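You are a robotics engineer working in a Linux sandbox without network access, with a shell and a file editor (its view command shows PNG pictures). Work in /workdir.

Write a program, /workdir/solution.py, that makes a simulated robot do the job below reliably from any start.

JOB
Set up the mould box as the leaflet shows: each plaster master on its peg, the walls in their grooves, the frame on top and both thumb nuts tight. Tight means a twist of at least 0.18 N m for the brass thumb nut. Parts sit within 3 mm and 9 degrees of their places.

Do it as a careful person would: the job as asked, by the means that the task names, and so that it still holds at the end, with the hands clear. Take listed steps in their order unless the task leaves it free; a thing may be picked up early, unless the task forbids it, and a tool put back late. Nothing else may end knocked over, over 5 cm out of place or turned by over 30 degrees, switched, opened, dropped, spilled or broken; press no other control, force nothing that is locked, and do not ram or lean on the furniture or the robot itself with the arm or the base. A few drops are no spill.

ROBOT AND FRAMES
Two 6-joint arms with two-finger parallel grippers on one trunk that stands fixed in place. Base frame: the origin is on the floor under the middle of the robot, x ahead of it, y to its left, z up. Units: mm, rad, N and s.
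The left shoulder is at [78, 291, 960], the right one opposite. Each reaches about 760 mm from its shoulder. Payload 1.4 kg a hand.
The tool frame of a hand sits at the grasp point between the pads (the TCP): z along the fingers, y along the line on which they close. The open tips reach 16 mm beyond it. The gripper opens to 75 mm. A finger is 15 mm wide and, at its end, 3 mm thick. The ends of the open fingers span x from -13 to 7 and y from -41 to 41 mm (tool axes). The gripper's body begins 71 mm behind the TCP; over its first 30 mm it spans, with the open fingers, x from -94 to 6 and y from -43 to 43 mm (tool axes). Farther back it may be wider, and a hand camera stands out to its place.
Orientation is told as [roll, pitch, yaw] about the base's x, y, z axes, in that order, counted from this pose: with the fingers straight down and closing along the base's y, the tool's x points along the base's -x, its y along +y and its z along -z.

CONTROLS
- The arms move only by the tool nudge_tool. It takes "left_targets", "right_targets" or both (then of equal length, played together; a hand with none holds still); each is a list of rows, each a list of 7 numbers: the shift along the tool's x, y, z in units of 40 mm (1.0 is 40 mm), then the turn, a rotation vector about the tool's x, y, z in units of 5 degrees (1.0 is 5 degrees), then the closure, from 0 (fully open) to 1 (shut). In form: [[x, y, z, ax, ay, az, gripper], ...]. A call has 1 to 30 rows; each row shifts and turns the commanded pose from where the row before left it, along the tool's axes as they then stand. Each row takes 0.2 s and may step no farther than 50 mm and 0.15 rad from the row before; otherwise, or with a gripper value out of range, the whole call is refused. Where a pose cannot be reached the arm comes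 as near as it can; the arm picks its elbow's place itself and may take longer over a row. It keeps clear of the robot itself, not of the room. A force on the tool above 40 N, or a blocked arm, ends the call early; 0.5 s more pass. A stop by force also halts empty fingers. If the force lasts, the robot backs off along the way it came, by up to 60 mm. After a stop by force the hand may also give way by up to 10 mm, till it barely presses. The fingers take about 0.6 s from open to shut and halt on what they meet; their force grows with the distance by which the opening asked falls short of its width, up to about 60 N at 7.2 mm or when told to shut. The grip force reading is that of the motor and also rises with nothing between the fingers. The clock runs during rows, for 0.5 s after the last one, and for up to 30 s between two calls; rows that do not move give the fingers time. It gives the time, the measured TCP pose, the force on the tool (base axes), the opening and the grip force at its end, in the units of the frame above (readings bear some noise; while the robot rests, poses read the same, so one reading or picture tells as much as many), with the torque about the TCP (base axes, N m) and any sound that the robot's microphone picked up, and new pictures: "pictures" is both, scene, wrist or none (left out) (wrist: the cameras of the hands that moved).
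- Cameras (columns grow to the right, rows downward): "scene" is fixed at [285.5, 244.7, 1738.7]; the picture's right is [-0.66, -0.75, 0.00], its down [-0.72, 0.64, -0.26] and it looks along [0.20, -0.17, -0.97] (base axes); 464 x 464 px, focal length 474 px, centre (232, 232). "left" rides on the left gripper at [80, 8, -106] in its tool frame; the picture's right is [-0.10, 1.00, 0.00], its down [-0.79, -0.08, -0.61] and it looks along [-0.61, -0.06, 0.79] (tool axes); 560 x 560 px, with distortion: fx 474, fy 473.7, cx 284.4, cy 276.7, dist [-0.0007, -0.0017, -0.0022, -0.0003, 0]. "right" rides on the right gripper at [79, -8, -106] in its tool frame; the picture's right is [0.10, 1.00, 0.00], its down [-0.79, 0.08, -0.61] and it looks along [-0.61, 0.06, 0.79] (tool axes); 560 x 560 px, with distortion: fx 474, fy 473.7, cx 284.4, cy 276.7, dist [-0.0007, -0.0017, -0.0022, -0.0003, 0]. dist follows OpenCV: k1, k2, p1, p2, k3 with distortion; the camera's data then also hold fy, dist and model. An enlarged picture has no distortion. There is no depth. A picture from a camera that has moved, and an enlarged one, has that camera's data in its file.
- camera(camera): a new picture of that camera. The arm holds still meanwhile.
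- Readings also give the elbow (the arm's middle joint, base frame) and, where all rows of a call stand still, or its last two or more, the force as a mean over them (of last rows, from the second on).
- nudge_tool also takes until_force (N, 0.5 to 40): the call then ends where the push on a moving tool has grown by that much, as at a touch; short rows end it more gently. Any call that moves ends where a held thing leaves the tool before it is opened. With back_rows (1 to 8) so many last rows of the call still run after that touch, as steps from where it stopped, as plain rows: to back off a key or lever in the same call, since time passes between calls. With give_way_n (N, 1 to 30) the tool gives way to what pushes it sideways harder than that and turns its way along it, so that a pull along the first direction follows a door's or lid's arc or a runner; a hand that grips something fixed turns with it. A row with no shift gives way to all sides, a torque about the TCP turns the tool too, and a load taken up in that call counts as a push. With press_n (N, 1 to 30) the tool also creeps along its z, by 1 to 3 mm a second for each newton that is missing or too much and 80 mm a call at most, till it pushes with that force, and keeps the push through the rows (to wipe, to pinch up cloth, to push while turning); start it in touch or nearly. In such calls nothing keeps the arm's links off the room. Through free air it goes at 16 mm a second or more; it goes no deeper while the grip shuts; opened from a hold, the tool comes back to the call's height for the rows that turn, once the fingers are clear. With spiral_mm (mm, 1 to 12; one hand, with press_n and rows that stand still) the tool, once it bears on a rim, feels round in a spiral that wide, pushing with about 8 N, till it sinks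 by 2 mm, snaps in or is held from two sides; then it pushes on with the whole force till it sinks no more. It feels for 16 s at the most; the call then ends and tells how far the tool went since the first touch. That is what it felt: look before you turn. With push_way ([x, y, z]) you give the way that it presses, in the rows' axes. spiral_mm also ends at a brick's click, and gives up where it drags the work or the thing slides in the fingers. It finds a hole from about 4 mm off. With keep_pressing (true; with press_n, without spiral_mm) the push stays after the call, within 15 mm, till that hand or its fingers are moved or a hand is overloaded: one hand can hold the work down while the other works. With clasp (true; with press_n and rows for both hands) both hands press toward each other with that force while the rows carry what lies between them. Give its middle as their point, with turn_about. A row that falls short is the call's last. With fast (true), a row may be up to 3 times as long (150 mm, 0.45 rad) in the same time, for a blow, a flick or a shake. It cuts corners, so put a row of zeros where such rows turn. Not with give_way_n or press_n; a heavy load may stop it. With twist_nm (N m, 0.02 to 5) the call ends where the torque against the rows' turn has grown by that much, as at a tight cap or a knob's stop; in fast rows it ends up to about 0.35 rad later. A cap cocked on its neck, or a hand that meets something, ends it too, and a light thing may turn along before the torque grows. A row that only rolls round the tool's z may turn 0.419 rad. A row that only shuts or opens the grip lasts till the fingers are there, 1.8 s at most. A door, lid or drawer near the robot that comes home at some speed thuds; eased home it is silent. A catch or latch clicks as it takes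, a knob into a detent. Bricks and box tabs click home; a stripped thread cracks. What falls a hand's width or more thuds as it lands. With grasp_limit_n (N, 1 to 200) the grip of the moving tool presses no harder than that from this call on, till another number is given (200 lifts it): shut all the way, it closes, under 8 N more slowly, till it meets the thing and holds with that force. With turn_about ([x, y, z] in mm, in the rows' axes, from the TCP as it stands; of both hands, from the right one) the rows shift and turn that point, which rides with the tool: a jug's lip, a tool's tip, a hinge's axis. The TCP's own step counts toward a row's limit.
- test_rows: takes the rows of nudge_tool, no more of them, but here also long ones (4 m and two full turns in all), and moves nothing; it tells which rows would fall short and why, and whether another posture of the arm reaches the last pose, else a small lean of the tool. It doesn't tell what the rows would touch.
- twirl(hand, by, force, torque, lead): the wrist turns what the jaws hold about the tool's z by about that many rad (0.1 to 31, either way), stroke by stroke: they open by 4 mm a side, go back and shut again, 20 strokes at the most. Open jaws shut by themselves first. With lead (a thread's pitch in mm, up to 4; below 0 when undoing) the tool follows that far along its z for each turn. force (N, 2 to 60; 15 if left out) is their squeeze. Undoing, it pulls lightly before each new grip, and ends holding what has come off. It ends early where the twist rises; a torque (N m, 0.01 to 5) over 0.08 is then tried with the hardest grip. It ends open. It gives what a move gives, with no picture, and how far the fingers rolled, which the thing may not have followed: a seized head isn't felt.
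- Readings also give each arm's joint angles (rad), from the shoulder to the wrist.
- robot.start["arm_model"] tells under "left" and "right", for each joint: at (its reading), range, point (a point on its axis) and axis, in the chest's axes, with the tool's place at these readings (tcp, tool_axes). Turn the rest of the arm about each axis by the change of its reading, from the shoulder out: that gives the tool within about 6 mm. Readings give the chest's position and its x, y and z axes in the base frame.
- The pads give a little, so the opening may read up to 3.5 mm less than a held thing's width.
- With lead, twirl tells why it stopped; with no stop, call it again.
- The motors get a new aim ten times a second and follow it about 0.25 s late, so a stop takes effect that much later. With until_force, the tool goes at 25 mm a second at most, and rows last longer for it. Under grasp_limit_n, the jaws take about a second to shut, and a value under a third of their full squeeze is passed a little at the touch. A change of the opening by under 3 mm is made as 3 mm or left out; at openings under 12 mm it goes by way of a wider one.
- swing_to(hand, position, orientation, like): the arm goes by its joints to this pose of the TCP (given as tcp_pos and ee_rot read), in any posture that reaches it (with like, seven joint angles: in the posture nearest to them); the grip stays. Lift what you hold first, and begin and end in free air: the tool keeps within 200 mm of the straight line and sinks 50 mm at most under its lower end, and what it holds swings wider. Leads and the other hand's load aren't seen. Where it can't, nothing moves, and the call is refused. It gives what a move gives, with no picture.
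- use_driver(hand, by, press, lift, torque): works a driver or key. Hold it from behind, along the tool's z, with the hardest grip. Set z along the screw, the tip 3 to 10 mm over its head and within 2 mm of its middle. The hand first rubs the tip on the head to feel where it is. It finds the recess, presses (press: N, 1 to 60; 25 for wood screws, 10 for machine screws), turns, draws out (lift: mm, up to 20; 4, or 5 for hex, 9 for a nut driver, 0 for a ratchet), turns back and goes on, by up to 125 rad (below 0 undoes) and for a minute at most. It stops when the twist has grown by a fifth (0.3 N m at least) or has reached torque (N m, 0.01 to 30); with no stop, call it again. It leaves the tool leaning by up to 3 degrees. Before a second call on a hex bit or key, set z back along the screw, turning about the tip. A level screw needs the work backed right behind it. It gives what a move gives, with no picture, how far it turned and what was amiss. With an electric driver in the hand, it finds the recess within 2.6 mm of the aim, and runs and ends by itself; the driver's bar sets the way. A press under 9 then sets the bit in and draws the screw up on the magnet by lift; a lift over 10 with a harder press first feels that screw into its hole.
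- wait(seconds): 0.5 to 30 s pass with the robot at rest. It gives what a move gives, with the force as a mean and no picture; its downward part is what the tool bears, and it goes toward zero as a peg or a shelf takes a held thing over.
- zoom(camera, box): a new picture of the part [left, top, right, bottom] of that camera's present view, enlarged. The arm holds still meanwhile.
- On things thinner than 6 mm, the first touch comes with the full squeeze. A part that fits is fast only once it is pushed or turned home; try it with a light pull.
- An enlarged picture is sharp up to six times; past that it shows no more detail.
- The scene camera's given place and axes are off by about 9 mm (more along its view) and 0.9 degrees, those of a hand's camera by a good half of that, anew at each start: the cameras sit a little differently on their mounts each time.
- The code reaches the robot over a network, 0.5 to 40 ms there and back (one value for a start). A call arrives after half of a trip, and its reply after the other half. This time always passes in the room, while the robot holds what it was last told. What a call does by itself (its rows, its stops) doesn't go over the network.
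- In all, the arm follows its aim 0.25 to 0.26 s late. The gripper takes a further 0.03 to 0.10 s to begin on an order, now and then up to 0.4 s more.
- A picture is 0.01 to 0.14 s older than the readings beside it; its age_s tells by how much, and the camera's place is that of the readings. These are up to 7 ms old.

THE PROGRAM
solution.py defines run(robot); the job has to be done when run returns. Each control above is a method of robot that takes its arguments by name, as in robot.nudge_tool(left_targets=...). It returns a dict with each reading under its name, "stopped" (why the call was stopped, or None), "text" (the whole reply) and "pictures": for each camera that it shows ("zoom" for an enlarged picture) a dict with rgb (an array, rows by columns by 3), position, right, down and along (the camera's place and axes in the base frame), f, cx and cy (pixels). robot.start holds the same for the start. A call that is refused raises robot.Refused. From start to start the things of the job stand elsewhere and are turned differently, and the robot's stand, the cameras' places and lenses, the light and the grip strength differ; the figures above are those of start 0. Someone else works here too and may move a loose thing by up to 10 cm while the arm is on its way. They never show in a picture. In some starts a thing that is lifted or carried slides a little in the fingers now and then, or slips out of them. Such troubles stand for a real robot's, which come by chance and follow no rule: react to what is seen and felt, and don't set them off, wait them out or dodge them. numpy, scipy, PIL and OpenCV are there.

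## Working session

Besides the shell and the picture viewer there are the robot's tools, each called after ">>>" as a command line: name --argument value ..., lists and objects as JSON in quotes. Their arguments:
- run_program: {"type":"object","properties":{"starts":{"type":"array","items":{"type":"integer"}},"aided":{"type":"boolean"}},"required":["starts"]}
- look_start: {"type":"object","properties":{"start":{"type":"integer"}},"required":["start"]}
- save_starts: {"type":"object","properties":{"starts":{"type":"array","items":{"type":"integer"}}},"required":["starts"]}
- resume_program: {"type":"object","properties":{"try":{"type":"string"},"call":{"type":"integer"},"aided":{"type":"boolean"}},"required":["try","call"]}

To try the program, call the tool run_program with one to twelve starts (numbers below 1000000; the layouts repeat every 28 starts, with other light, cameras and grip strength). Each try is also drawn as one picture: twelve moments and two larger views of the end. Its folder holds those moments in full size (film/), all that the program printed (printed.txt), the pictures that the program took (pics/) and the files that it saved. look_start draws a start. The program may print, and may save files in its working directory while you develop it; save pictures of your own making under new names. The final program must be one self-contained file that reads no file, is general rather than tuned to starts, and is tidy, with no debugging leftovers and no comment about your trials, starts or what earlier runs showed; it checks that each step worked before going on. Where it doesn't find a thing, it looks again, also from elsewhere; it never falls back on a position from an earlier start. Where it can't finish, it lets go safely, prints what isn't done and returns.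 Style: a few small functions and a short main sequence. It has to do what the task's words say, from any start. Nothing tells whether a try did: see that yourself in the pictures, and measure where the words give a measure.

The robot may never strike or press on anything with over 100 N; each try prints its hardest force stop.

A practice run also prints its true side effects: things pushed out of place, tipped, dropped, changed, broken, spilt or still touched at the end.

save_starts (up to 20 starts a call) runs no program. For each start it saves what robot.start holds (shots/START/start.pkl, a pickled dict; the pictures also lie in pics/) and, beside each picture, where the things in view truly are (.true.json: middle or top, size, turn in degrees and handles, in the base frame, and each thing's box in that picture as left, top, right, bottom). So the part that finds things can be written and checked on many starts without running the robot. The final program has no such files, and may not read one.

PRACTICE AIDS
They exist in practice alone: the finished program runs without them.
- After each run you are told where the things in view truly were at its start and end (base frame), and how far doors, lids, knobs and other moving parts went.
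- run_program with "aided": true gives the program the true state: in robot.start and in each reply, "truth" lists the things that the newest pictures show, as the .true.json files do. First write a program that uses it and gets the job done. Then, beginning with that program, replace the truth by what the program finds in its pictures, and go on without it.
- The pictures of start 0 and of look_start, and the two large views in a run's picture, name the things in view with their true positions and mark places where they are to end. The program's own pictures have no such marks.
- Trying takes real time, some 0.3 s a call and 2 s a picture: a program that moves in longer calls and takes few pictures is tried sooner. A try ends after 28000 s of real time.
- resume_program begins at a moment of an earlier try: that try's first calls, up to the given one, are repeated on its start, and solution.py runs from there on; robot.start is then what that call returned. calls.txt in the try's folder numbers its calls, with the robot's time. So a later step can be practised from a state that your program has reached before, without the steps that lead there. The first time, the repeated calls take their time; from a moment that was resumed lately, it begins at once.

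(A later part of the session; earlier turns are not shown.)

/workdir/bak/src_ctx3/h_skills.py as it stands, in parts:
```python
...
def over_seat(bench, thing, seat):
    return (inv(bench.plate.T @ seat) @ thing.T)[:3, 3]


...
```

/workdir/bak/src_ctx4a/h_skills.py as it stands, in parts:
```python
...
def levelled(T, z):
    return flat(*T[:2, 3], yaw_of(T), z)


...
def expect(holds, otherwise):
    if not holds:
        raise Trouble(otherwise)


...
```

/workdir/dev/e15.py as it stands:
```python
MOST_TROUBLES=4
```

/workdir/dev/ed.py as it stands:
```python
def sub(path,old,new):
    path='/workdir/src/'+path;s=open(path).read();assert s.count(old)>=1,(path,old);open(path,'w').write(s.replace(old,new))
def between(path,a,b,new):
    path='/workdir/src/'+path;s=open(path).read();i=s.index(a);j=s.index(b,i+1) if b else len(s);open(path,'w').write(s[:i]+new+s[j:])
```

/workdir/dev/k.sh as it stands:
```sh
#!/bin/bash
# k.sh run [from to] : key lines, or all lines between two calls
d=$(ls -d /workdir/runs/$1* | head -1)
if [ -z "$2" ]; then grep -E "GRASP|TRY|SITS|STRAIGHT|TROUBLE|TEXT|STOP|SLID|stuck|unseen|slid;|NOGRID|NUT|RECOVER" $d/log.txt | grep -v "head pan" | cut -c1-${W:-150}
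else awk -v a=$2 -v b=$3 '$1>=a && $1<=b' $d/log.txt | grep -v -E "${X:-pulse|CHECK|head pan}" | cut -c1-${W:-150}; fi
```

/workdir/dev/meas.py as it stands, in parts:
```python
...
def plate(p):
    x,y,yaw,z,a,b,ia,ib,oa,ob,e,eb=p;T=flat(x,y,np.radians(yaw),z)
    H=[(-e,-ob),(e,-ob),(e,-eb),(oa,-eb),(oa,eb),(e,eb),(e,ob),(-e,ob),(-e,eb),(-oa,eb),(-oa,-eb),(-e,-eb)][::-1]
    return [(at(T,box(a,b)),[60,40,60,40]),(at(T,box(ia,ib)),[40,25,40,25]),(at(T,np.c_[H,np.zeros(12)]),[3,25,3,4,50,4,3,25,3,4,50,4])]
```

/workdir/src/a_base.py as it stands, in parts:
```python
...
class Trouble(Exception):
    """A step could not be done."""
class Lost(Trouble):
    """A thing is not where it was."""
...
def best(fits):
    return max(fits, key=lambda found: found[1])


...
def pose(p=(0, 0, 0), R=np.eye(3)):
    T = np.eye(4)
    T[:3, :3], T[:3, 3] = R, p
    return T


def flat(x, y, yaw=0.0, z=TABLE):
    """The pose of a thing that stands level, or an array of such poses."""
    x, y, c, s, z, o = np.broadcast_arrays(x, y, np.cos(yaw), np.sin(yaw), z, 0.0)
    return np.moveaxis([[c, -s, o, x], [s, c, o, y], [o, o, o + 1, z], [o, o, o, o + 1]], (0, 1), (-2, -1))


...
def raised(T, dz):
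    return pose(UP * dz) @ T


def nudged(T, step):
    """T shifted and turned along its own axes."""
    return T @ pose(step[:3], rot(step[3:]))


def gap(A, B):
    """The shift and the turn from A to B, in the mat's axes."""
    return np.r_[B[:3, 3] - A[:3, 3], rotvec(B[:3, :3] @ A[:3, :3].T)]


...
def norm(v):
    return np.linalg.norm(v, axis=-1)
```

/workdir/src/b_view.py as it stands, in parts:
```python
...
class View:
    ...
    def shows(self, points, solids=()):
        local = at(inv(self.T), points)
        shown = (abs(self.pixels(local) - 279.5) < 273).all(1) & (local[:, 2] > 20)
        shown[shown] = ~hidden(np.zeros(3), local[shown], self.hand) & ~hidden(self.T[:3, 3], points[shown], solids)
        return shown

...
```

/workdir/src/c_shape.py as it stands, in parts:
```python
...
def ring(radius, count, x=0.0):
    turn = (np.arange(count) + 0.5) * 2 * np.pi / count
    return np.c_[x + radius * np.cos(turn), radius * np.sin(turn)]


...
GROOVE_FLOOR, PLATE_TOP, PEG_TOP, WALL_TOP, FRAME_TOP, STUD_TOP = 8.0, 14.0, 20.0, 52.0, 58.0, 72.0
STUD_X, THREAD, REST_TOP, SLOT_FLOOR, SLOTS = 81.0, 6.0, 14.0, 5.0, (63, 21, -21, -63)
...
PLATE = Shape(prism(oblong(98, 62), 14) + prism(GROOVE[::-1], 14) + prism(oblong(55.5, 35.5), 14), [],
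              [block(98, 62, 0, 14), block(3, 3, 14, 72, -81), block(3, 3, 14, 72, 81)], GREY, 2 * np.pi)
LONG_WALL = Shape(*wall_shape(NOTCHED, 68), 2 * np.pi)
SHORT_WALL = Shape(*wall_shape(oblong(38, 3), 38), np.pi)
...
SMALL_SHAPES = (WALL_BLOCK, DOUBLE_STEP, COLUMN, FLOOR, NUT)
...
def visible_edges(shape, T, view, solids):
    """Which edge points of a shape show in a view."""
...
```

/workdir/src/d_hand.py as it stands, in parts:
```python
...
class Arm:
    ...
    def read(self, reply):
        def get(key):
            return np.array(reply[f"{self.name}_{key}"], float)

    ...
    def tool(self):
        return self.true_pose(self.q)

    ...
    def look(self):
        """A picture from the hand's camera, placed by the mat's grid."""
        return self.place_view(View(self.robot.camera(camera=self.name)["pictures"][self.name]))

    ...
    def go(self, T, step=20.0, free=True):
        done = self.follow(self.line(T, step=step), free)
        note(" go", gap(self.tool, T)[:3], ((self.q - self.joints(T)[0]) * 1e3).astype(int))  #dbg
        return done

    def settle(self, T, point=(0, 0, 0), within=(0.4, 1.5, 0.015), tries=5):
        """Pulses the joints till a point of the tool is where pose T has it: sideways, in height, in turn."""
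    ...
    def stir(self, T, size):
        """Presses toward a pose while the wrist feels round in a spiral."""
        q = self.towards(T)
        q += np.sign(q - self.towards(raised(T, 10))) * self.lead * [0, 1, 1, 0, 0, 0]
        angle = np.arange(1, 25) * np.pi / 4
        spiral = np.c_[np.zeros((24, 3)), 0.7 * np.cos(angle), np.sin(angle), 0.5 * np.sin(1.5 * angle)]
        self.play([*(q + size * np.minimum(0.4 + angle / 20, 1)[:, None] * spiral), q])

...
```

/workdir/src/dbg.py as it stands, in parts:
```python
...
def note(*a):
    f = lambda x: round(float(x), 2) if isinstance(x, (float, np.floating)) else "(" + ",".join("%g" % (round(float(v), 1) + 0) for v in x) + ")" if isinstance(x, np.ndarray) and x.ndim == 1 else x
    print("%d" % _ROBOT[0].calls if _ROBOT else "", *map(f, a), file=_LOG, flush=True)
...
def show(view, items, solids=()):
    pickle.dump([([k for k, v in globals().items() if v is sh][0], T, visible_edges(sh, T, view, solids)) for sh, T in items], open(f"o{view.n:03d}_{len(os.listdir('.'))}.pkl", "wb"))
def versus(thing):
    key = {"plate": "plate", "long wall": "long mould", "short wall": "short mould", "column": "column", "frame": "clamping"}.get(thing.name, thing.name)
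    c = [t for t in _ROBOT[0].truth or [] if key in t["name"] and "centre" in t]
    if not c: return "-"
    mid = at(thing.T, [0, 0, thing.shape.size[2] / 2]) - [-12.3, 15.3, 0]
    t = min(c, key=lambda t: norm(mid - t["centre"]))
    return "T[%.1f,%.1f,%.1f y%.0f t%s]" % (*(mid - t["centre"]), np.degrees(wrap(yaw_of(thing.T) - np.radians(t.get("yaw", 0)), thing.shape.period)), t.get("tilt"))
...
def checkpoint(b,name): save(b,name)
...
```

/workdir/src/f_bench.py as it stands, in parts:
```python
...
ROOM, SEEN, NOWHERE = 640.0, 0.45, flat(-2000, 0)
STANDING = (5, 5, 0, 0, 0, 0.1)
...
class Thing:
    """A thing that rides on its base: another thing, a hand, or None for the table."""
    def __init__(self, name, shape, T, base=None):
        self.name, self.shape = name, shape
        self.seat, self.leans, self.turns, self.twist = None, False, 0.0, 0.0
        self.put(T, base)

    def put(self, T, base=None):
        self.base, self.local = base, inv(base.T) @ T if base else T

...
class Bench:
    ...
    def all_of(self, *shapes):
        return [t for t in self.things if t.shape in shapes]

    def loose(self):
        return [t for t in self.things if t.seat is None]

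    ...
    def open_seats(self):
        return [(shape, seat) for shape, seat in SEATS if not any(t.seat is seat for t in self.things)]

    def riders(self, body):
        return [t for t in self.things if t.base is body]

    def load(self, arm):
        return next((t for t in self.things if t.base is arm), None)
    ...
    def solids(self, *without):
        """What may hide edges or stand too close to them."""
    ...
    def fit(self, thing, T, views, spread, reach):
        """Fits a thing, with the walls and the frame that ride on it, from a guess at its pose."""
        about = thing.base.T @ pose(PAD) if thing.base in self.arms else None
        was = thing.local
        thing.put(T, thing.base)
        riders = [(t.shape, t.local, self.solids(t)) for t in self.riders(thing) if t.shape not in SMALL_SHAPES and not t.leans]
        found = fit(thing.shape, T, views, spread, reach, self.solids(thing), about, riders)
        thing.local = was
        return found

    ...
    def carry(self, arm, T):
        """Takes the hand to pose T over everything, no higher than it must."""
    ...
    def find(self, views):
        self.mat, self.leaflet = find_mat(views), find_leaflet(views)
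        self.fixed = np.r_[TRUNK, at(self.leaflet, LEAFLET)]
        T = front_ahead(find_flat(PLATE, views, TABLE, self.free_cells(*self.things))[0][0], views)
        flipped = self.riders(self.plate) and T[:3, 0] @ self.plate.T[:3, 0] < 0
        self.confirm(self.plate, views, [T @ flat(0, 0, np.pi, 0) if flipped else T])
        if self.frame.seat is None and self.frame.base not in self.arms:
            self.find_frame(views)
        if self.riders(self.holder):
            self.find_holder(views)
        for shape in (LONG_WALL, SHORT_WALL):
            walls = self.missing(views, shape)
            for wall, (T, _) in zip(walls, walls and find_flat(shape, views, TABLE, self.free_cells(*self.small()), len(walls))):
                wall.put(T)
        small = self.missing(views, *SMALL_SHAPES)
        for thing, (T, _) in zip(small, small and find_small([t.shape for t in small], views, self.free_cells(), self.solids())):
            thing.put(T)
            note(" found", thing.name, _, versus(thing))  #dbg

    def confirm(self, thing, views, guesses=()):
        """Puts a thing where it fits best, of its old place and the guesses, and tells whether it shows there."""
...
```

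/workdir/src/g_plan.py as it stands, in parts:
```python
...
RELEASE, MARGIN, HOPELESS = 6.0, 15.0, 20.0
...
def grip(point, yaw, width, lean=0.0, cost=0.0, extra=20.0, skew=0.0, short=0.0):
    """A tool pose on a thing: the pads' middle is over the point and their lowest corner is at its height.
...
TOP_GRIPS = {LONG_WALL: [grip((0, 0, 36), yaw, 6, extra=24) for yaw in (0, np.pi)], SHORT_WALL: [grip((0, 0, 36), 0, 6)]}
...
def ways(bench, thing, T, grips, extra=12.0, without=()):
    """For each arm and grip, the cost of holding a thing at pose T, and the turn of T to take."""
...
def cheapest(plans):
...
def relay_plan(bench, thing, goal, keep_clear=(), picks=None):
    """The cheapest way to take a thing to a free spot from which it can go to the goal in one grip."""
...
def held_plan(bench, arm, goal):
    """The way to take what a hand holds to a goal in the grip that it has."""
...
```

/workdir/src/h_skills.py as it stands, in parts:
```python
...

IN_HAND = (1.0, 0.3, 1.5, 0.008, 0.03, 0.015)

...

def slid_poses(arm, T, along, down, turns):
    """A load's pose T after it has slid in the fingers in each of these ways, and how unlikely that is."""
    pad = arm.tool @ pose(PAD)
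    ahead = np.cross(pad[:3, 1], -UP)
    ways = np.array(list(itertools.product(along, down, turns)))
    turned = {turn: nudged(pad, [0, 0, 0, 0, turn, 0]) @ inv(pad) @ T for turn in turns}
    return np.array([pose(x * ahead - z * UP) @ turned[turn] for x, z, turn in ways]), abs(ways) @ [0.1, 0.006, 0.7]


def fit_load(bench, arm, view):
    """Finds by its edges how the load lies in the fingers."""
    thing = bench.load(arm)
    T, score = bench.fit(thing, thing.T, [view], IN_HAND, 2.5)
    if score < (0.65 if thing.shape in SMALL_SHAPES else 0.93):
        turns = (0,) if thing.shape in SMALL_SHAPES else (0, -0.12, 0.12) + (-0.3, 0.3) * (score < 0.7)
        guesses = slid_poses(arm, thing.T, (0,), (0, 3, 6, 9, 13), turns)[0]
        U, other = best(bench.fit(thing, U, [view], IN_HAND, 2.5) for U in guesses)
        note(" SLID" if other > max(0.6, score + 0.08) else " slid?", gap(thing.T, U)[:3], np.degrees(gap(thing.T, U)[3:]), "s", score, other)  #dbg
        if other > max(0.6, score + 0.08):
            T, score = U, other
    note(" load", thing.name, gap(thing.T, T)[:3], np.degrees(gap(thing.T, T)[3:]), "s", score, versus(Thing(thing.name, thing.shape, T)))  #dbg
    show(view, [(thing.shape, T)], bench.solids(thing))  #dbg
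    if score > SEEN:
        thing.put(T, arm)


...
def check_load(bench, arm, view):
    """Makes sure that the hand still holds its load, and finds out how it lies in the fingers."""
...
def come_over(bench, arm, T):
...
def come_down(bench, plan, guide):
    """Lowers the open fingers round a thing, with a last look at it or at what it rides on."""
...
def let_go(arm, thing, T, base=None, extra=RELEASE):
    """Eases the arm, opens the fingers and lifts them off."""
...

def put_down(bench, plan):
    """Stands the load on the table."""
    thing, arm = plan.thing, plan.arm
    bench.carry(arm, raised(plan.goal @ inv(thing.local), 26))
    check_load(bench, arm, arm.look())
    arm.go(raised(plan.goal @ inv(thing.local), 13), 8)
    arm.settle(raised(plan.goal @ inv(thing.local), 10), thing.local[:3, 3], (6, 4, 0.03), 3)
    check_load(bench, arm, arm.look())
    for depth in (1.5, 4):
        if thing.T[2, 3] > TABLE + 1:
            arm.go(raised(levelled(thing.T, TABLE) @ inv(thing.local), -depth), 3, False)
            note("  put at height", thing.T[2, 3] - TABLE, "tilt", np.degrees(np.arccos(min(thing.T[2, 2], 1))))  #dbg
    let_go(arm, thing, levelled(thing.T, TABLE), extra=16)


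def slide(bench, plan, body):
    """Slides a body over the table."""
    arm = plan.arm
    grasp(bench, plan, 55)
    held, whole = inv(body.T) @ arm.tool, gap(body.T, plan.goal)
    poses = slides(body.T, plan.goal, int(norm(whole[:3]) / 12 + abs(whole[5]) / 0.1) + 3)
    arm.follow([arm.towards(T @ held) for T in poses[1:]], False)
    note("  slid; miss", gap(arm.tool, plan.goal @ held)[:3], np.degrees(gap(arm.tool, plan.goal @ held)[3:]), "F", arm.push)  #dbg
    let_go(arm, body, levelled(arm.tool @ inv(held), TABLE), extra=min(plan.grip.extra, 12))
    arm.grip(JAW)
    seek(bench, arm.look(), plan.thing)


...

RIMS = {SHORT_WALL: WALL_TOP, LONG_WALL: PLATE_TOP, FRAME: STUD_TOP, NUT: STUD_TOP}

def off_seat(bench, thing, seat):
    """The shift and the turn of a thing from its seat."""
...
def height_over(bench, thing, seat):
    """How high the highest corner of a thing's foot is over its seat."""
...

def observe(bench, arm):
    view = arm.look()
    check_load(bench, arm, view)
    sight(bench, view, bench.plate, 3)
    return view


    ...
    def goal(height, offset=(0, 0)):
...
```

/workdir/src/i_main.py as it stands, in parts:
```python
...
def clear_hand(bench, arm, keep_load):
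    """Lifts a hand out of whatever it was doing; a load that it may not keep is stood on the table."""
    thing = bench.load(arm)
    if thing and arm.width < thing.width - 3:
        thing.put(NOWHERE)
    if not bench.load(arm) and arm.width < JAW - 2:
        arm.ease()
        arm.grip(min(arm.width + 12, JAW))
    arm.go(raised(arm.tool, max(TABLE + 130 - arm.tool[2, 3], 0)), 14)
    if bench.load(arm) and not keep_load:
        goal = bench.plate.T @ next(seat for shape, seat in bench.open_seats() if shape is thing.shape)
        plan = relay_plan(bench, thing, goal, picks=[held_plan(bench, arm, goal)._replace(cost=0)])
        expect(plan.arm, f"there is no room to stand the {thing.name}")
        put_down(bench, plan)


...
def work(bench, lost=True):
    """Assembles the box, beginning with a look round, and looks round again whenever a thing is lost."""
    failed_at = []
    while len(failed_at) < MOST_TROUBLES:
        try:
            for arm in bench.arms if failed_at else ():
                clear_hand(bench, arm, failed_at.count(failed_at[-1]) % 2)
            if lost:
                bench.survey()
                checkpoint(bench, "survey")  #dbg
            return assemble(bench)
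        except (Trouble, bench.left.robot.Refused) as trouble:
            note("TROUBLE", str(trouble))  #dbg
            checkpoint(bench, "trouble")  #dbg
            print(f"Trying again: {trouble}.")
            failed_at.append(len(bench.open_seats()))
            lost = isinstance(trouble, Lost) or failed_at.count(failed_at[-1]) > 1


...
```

```bash
cd /workdir && cat > /tmp/p.py <<'EOF'
exec(open('/workdir/dev/ed.py').read())
sub('f_bench.py','self.seat, self.leans, self.turns, self.twist = None, False, 0.0, 0.0','self.seat, self.looks, self.turns, self.twist = None, None, 0.0, 0.0')
sub('f_bench.py','''"""Fits a thing, with the walls and the frame that ride on it, from a guess at its pose."""''','''"""Fits a thing from a guess at its pose; the holder is fitted with the walls in it."""''')
sub('f_bench.py','''for t in self.riders(thing) if t.shape not in SMALL_SHAPES and not t.leans]''','''for t in self.riders(thing) if thing is self.holder]''')
sub('f_bench.py','''        if self.frame.seat is None and self.frame.base not in self.arms:''','''        for thing in (t for t in self.loose() if t.base is self.plate):
            seat = self.open_seats()[0][1]
            if self.confirm(thing, views) and norm(gap(seat, thing.local)[:3]) < 2.5:
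                thing.seat = seat
        if self.frame.seat is None and self.frame.base not in self.arms:''')
between('h_skills.py','IN_HAND =','def slid_poses(','''IN_HAND, FRAME_IN_HAND = (1.0, 0.3, 1.5, 0.008, 0.03, 0.015), (1.0, 0.5, 1.5, 0.03, 0.03, 0.015)


def sight(bench, view, thing, reach, spread=STANDING, others=()):
    """Corrects a thing's pose by a view, with other guesses if it fits poorly; tells whether it shows."""
    T, score = bench.fit(thing, thing.T, [view], spread, reach)
    enough, loyalty = (0.6, 0.12) if thing is bench.plate else (SEEN, 0.03)
    if score < 0.75 and others:
        U, other = best(bench.fit(thing, U, [view], spread, reach) for U in others)
        T, score = (U, other) if other > score + loyalty else (T, score)
    note(" sight", thing.name, gap(thing.T, T)[:3], np.degrees(gap(thing.T, T)[3:]), "s", score, versus(Thing(thing.name, thing.shape, T)))  #dbg
    show(view, [(thing.shape, T)], bench.solids(thing))  #dbg
    if score > enough:
        thing.put(T, thing.base)
    return score > enough


def seek(bench, view, thing, reach=5):
    """Finds a thing near the place where it was; the plate may be too well hidden to tell."""
    others = [thing.T @ flat(x, y, 0, 0) for x, y in (np.r_[ring(7, 6), ring(14, 12)] if thing is bench.plate else ring(8, 6))]
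    if thing.shape in SMALL_SHAPES:
        others += [thing.T @ flat(0, 0, turn, 0) for turn in np.arange(np.pi / 4, thing.shape.period - 0.01, np.pi / 4)]
    if thing is bench.plate and visible_edges(PLATE, thing.T, view, bench.solids(thing)).sum() < 45:
        note(" plate hidden")  #dbg
        return sight(bench, view, thing, 3)
    expect(sight(bench, view, thing, reach, others=others), f"the {thing.name} is not where it was", Lost)


''')
sub('h_skills.py','''    thing = bench.load(arm)
    T, score = bench.fit(thing, thing.T, [view], IN_HAND, 2.5)''','''    thing = bench.load(arm)
    spread = FRAME_IN_HAND if thing is bench.frame else IN_HAND
    T, score = bench.fit(thing, thing.T, [view], spread, 2.5)''')
sub('h_skills.py','best(bench.fit(thing, U, [view], IN_HAND, 2.5) for U in guesses)','best(bench.fit(thing, U, [view], spread, 2.5) for U in guesses)')
between('h_skills.py','def put_down(','def slide(','''def put_down(bench, plan):
    """Stands the load on what lies under the plan's goal."""
    thing, arm, level = plan.thing, plan.arm, plan.goal[2, 3]
    bench.carry(arm, raised(plan.goal @ inv(thing.local), 26))
    check_load(bench, arm, arm.look())
    arm.go(raised(plan.goal @ inv(thing.local), 13), 8)
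    arm.settle(raised(plan.goal @ inv(thing.local), 10), thing.local[:3, 3], (4, 4, 0.03), 3)
    check_load(bench, arm, arm.look())
    for depth in (1.5, 4):
        if thing.T[2, 3] > level + 1:
            arm.go(raised(levelled(thing.T, level) @ inv(thing.local), -depth), 3, False)
            note("  put at height", thing.T[2, 3] - level, "tilt", np.degrees(np.arccos(min(thing.T[2, 2], 1))))  #dbg
    let_go(arm, thing, levelled(thing.T, level), extra=16)


''')
between('h_skills.py','def observe(',None,'''def over_seat(bench, arm, seat, height, offset=(0, 0)):
    """The tool pose that holds the load at a height over its seat, shifted along the tool's x and y."""
    return pose(arm.tool[:3, :2] @ offset) @ raised(bench.plate.T @ seat, height) @ inv(bench.load(arm).local)


def observe(bench, arm):
    view = arm.look()
    check_load(bench, arm, view)
    seek(bench, view, bench.plate, 4)


def line_up(bench, arm, seat, rim, offset):
    """Brings the load to just above a rim, in line with its seat."""
    thing = bench.load(arm)
    above = rim + 2.7 + thing.shape.size[0] / 45
    arm.go(over_seat(bench, arm, seat, above + 4, offset))
    observe(bench, arm)
    arm.settle(over_seat(bench, arm, seat, above, offset), thing.local[:3, 3], (0.5, 1.3, 0.01), 5)
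    note("  before", off_seat(bench, thing, seat)[:3], np.degrees(off_seat(bench, thing, seat)[3:]))  #dbg


def lower_in(bench, arm, seat):
    """Lowers the load past the rim of its seat, stirring where it catches, and returns the offset that let it in.

    One try lands beside the seat on purpose, to tell by touch how low the load hangs in the fingers.
    """
    thing = bench.load(arm)
    rim = RIMS.get(thing.shape, PEG_TOP) - seat[2, 3]
    bench.carry(arm, over_seat(bench, arm, seat, rim + 30))
    observe(bench, arm)
    for attempt, offset in enumerate(((0, 0), (0, 0), BESIDE, (0, 0), (1, 0), (-1, 0), (2, 0), (-2, 0))):
        line_up(bench, arm, seat, rim, offset)
        arm.go(over_seat(bench, arm, seat, rim - 5.5, offset), 3, False)
        note("  landed", off_seat(bench, thing, seat)[:3], np.degrees(off_seat(bench, thing, seat)[3:]), rim - height_over(bench, thing, seat))  #dbg
        if height_over(bench, thing, seat) > rim - 3.5 and offset != BESIDE:
            arm.stir(over_seat(bench, arm, seat, rim - 5.5, offset), 0.035 + 0.004 * attempt)
        observe(bench, arm)
        off = off_seat(bench, thing, seat)
        note("  TRY", attempt, thing.name, off[:3], np.degrees(off[3:]), "depth", rim - height_over(bench, thing, seat), "F", arm.push[:3])  #dbg
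        beside = offset == BESIDE and norm(off[:2]) > 2
        if height_over(bench, thing, seat) < rim - 2.8 and not beside:
            return offset[0], 0
        if off[2] > rim + 1.5 or beside and off[2] > rim - 2.8:
            thing.put(raised(thing.T, rim - off[2]), arm)
    raise Trouble(f"the {thing.name} would not go in")


def press_home(bench, arm, seat, offset):
    """Presses the load down to its seat; where it sticks, it is lifted and lined up anew."""
    thing = bench.load(arm)

    def sticks():
        return height_over(bench, thing, seat) > 2.8 or off_seat(bench, thing, seat)[2] > 1.5

    for attempt in range(4):
        if attempt or norm(off_seat(bench, thing, seat)[:2]) > 2.5 + abs(offset[0]):
            line_up(bench, arm, seat, 6, offset)
        arm.go(over_seat(bench, arm, seat, -4, offset), 6, False)
        if sticks():
            note("  stuck at", height_over(bench, thing, seat), off_seat(bench, thing, seat)[:3])  #dbg
            arm.stir(over_seat(bench, arm, seat, -6, offset), 0.03 + 0.005 * attempt)
            observe(bench, arm)
        note("  down", off_seat(bench, thing, seat)[:3], np.degrees(off_seat(bench, thing, seat)[3:]), "F", arm.push[:3])  #dbg
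        if not sticks() or attempt and height_over(bench, thing, seat) < 4:
            return
    raise Trouble(f"the {thing.name} would not go down")


def in_place(bench, view, thing):
    """Looks how a part sits on the plate; tells whether it shows in its seat."""
    wall = thing.shape in (LONG_WALL, SHORT_WALL)
    thing.put(bench.plate.T @ thing.seat, bench.plate)
    leaning = [nudged(thing.T, [0, 0, 0, roll, 0, 0]) for roll in (-0.23, -0.11, 0.11, 0.23) if thing.shape is LONG_WALL]
    seen = sight(bench, view, thing, 3, (0.7, 0.4, 1.0, 0.1, 0.02, 0.005) if wall else (1.5, 1.5, 1.5, 0.03, 0.03, 0.05), leaning)
    off = off_seat(bench, thing, thing.seat)
    note("  SITS", thing.name, seen, off[:3], np.degrees(off[3:]), versus(thing))  #dbg
    if thing.shape is not LONG_WALL:
        thing.local = thing.seat
    return seen and (wall or norm(off[:3]) < 2.8)


def straighten(bench, wall):
    """Shuts the fingers on the top of a wall that leans in its groove, which stands it upright."""
    wall.put(bench.plate.T @ wall.seat, bench.plate)
    plan = cheapest(ways(bench, wall, wall.T, TOP_GRIPS))
    note("STRAIGHTEN", wall.name, plan.cost)  #dbg
    expect(plan.cost < HOPELESS, f"a leaning {wall.name} is out of reach")
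    wall.put(plan.start, bench.plate)
    come_over(bench, plan.arm, wall.T @ plan.grip.T)
    seek(bench, plan.arm.look(), bench.plate)
    come_down(bench, plan, bench.plate)
    plan.arm.grip(0, grasp_limit_n=10)
    let_go(plan.arm, wall, bench.plate.T @ wall.seat, bench.plate, 14)
    return plan.arm.look()


def keep_upright(bench, view):
    """Straightens the long walls on the plate, unless a view shows them upright."""
    for wall in (t for t in bench.all_of(LONG_WALL) if t.seat is not None):
        for tries in itertools.count():
            if view and in_place(bench, view, wall) and abs(wall.T[2, 1]) < 0.07:
                break
            expect(tries < 3, "a long wall will not stand upright")
            view = straighten(bench, wall)
            seek(bench, view, bench.plate)


def seat_part(bench, plan, seat):
    """Puts the load in its seat, lets go and looks how it sits."""
    thing, arm = plan.thing, plan.arm
    turned = inv(bench.plate.T) @ plan.goal
    press_home(bench, arm, turned, lower_in(bench, arm, turned))
    let_go(arm, thing, bench.plate.T @ seat, bench.plate)
    thing.seat = seat
    view = arm.look()
    sight(bench, view, bench.plate, 4)
    note("SEATED", thing.name)  #dbg
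    if not in_place(bench, view, thing):
        thing.seat, thing.local = None, seat
        raise Lost(f"the {thing.name} is not in its seat")
    if bench.frame.seat is None:
        keep_upright(bench, view)
''')
sub('h_skills.py','RIMS = {','BESIDE = (0, 4)\nRIMS = {')
sub('i_main.py','''        plan = relay_plan(bench, thing, goal, picks=[held_plan(bench, arm, goal)._replace(cost=0)])
''','''        plan = relay_plan(bench, thing, goal, picks=[held_plan(bench, arm, goal)._replace(cost=0)])
        if thing is bench.frame:
            plan = cheapest([plan, held_plan(bench, arm, raised(bench.rest.T, REST_TOP))])
''')
sub('i_main.py','''                checkpoint(bench, "survey")  #dbg
''','''                checkpoint(bench, "survey")  #dbg
            if bench.frame.seat is None and not any(map(bench.load, bench.arms)):
                keep_upright(bench, None)
''')
EOF
python3 /tmp/p.py && dev/build.sh dev/e15.py && W=130 dev/k.sh 034_start41 | grep NUT | cut -c1-170; grep -c "" runs/034_start41/calls.txt; W=200 dev/k.sh 034_start49 | grep NUT | tail -12
```

```text
458 NUT left 1.4 -2.7
477   NUT turns 0.65 depth 24.0 F (2.5,-4.5,7.5) idle 0.09 (-2,0,0,3,1,0,-1)
494   NUT turns 1.31 depth 25.9 F (2.5,-4.4,8) idle 0.09 (0,0,0,0,1,0,1)
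510   NUT turns 1.96 depth 26.2 F (-0.2,-3.2,7.8) idle 0.09 (3,0,-3,-1,-3,1,0)
527   NUT turns 2.61 depth 25.8 F (0.4,-3.8,8.5) idle 0.09 (0,0,-3,2,1,1,0)
544   NUT turns 3.26 depth 27.3 F (0.8,-2.8,8.7) idle 0.1 (-3,2,0,2,2,2,1)
564   NUT turns 3.92 depth 29.2 F (-0.2,-3,8.6) idle 0.1 (0,1,-1,0,0,0,0)
581   NUT turns 4.57 depth 27.3 F (-0.6,-3.6,7.9) idle 0.1 (1,0,-2,0,-1,0,-1)
599   NUT turns 5.0 depth 47.5 F (3.4,-3.1,14.5) idle 0.1 (3,0,-1,-4,-1,-4,0)
602 NUT left 1.6 -2.6
622   NUT turns 0.67 depth 18.9 F (-4.3,-3.6,13.3) idle 0.1 (4,0,-2,4,-3,0,-1)
638   NUT turns 1.34 depth 16.9 F (-3,-3.3,14) idle 0.1 (4,-1,-5,0,0,0,1)
653   NUT turns 2.01 depth 12.3 F (-0.4,-2.9,11.7) idle 0.1 (-1,-3,-4,-2,0,3,1)
668   NUT turns 2.67 depth 12.5 F (-2,-3.3,11.7) idle 0.1 (0,-1,-2,1,-1,1,0)
682   NUT turns 3.34 depth 11.1 F (-2,-2.9,9) idle 0.1 (-2,-1,1,-1,-2,-1,3)
697   NUT turns 4.01 depth 13.4 F (-2.9,-3,11.4) idle 0.1 (0,-2,0,-3,0,-1,1)
716   NUT turns 4.68 depth 26.0 F (-6.8,-3.6,20.8) idle 0.1 (0,-1,-2,-1,-4,0,0,0,-2)
734   NUT turns 5.35 depth 24.7 F (-7.6,-3.1,20.3) idle 0.1 (0,-4,-3,-2,-1,-4,4,1,3)
752   NUT turns 6.02 depth 25.2 F (-5.9,-2.5,21.4) idle 0.1 (1,0,-4,0,-6,-1,-1,0,4)
769   NUT turns 6.33 depth 32.2 F (-1.1,2.8,23.2) idle 0.1 (3,4,6,9,12,20,24)
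772 NUT left 1.4 -2.7
795   NUT turns 5.65 depth 49.5 F (-3.8,-2.2,18.3) idle 0.1 (3,0,-3,-3,0,0,3,0,0)
823   NUT turns 6.23 depth 60.7 F (-1.4,-1.5,20.4) idle 0.1 (1,1,0,1,7,13,16,17,22,18,29,29)
826 NUT left 1.6 -2.6
839   NUT turns 6.37 depth 26.0 F (-5.5,3.9,22.4) idle 0.1 (51,40)
850
659   NUT turns 3.26 depth 28.6 F (1.2,-3.2,10.2) idle 0.1 (2,-3,1,0,0,-2,0)
679   NUT turns 3.92 depth 26.5 F (1.3,-1.8,9) idle 0.1 (0,0,-1,1,0,1,2)
696   NUT turns 4.57 depth 26.7 F (1,-2.4,10.8) idle 0.1 (3,-5,0,-1,0,5,5)
716   NUT turns 5.22 depth 46.2 F (-1.1,-0.8,17.2) idle 0.1 (0,2,0,0,-2,0,-2,0,3)
736   NUT turns 5.87 depth 41.5 F (0.2,-1.9,14.7) idle 0.1 (2,-1,-2,-3,1,-3,-1,0,2)
756   NUT turns 6.28 depth 54.2 F (2.8,-1.1,17.3) idle 0.1 (0,0,4,1,11,8,13,15)
759 NUT left 1.5 -2.1
777   NUT turns 5.57 depth 23.6 F (-0.1,-0.9,20.3) idle 0.1 (2,-2,2,0,3,0,0,2)
795   NUT turns 6.15 depth 28.6 F (-3.4,-2.7,24.4) idle 0.1 (3,2,0,-1,0,7,16,16,23)
809   NUT turns 6.27 depth 24.7 F (-2.8,6.5,23.6) idle 0.1 (24,22,25,30,37)
812 NUT left 1.6 -2.5
828   NUT turns 6.33 depth 39.9 F (-5.9,2.5,18.4) idle 0.1 (40,42)
```

```bash
cd /workdir && ls && wc -l src/* && cat dev/build.sh && cat src/i_main.py
```

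```text
bak
data
dev
pics
runs
shots
solution.py
src
start0
v
  103 src/a_base.py
  182 src/b_view.py
  236 src/c_shape.py
  258 src/d_hand.py
   67 src/dbg.py
  126 src/e_find.py
  205 src/f_bench.py
  214 src/g_plan.py
  330 src/h_skills.py
   92 src/h_znuts.py
  145 src/i_main.py
 1958 total
#!/bin/bash
# build.sh [experiment file] : dev build with logging;  build.sh final : the clean program
cd /workdir
if [ "$1" = final ]; then cat src/[a-z]_*.py | grep -v '#dbg$' > solution.py
else cat src/[a-z]_*.py src/dbg.py $1 > solution.py; fi
python3 -m py_compile solution.py && rm -rf __pycache__


# ---------------------------------------------------------------- the job

MOST_TROUBLES = 12


def relay(bench, plan):
    expect(plan.arm, "a part is out of reach", Lost)
    pick(bench, plan)
    put_down(bench, plan)


def drag(bench, body, planner, plate=None):
    """Takes the small things out of a body's way and slides it."""
    plan, in_the_way = planner()
    for _ in range(6):
        if in_the_way:
            thing = min(in_the_way, key=lambda t: t.T[0, 3])
            seat = next(seat for shape, seat in bench.open_seats() if shape is thing.shape)
            goal = (plan.goal if body is bench.plate else bench.plate.T) @ seat
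            relay(bench, relay_plan(bench, thing, goal, [(body.shape, T) for T in slides(body.T, plan.goal)]))
            plan, in_the_way = planner()
    expect(plan.arm and not in_the_way, f"the {body.name} can't be moved")
    slide(bench, plan, body)


def slide_holder(bench, distance):
    before = bench.holder.T
    drag(bench, bench.holder, lambda: holder_plan(bench, distance))
    bench.pulled -= (inv(before) @ bench.holder.T)[1, 3]


def bring_plate(bench):
    """Slides the plate to where the hands reach it well, unless it stands there."""
    for _ in range(3):
        cost = seating_cost(bench, bench.plate.T, MARGIN / 2)
        if cost < bench.station_cost + 3 or cost < station_plan(bench)[0].cost + 0.5:
            bench.station_cost = min(cost, HOPELESS / 2)
            return
        drag(bench, bench.plate, lambda: station_plan(bench))


def fetch(bench, shape, seat):
    """Brings a part of this shape within reach of one grip from its seat, and returns that plan."""
    parts = [t for t in bench.loose() if t.shape is shape]
    if shape is SHORT_WALL and len(parts) == 1 and parts[0].base is bench.holder and bench.pulled > 15:
        slide_holder(bench, bench.pulled)
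    if shape is SHORT_WALL and bench.pulled > 15:
        parts = [max(parts, key=lambda t: t.T[0, 3])]
    for _ in range(3):
        plan = cheapest(direct_plan(bench, t, bench.plate.T @ seat) for t in parts)
        if plan.cost < (5 if shape in SMALL_SHAPES else HOPELESS if shape is FRAME else 10):
            break
        detour = relay_plan(bench, plan.thing, bench.plate.T @ seat)
        if holder_too_far(bench) > 25 and (plan.thing.base is bench.holder or plan.cost > HOPELESS and not detour.arm):
            slide_holder(bench, -holder_too_far(bench))
        elif plan.cost > HOPELESS or shape in SMALL_SHAPES and detour.cost < plan.cost:
            relay(bench, detour)
        else:
            break
    plan = cheapest(direct_plan(bench, t, bench.plate.T @ seat) for t in parts)
    expect(plan.cost < HOPELESS, f"the {plan.thing.name} is out of reach")
    return plan


def clear_hand(bench, arm, keep_load):
    """Lifts a hand out of whatever it was doing; a load that it may not keep is stood on the table."""
    thing = bench.load(arm)
    if thing and arm.width < thing.width - 3:
        thing.put(NOWHERE)
    if not bench.load(arm) and arm.width < JAW - 2:
        arm.ease()
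        arm.grip(min(arm.width + 12, JAW))
    arm.go(raised(arm.tool, max(TABLE + 130 - arm.tool[2, 3], 0)), 14)
    if bench.load(arm) and not keep_load:
        goal = bench.plate.T @ next(seat for shape, seat in bench.open_seats() if shape is thing.shape)
        plan = relay_plan(bench, thing, goal, picks=[held_plan(bench, arm, goal)._replace(cost=0)])
        if thing is bench.frame:
            plan = cheapest([plan, held_plan(bench, arm, raised(bench.rest.T, REST_TOP))])
        expect(plan.arm, f"there is no room to stand the {thing.name}")
        put_down(bench, plan)


def fill_seat(bench, shape, seat):
    """Seats the part that a hand still holds, or else fetches one."""
    for arm in filter(bench.load, bench.arms):
        plan = held_plan(bench, arm, bench.plate.T @ seat)
        if plan.thing.shape is shape and plan.cost < HOPELESS:
            return seat_part(bench, plan, seat)
        clear_hand(bench, arm, False)
    if not any(t.shape is LONG_WALL for t in bench.riders(bench.plate)):
        bring_plate(bench)
    plan = fetch(bench, shape, seat)
    pick(bench, plan)
    checkpoint(bench, "picked " + plan.thing.name)  #dbg
    seat_part(bench, plan, seat)


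def assemble(bench):
    """Fills the seats in the leaflet's order and tightens the nuts."""
    while bench.open_seats():
        fill_seat(bench, *bench.open_seats()[0])
        checkpoint(bench, "seated")  #dbg
    tighten(bench)


def work(bench, lost=True):
    """Assembles the box, beginning with a look round, and looks round again whenever a thing is lost."""
    failed_at = []
    while len(failed_at) < MOST_TROUBLES:
        try:
            for arm in bench.arms if failed_at else ():
                clear_hand(bench, arm, failed_at.count(failed_at[-1]) % 2)
            if lost:
                bench.survey()
                checkpoint(bench, "survey")  #dbg
            if bench.frame.seat is None and not any(map(bench.load, bench.arms)):
                keep_upright(bench, None)
            return assemble(bench)
        except (Trouble, bench.left.robot.Refused) as trouble:
            note("TROUBLE", str(trouble))  #dbg
            checkpoint(bench, "trouble")  #dbg
            print(f"Trying again: {trouble}.")
            failed_at.append(len(bench.open_seats()))
            lost = isinstance(trouble, Lost) or failed_at.count(failed_at[-1]) > 1


def finish(bench):
    """Takes the hands away and tells what isn't done."""
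    for arm in bench.arms:
        with contextlib.suppress(Trouble, arm.robot.Refused):
            clear_hand(bench, arm, False)
            bench.park(arm)
    undone = [f"the {t.name} is not in its place" for t in bench.loose() if any(t.shape is shape for shape, _ in SEATS)]
    undone += ["a thumb nut is not tight" for nut in bench.all_of(NUT) if nut.twist < TIGHT]
    print("Not done: " + "; ".join(undone) + "." if undone else "The mould box is set up.")


def run(robot):
    robot = Spy(robot)  #dbg
    bench = Bench(robot)
    work(bench)
    finish(bench)
    note("END", robot.t)  #dbg
```

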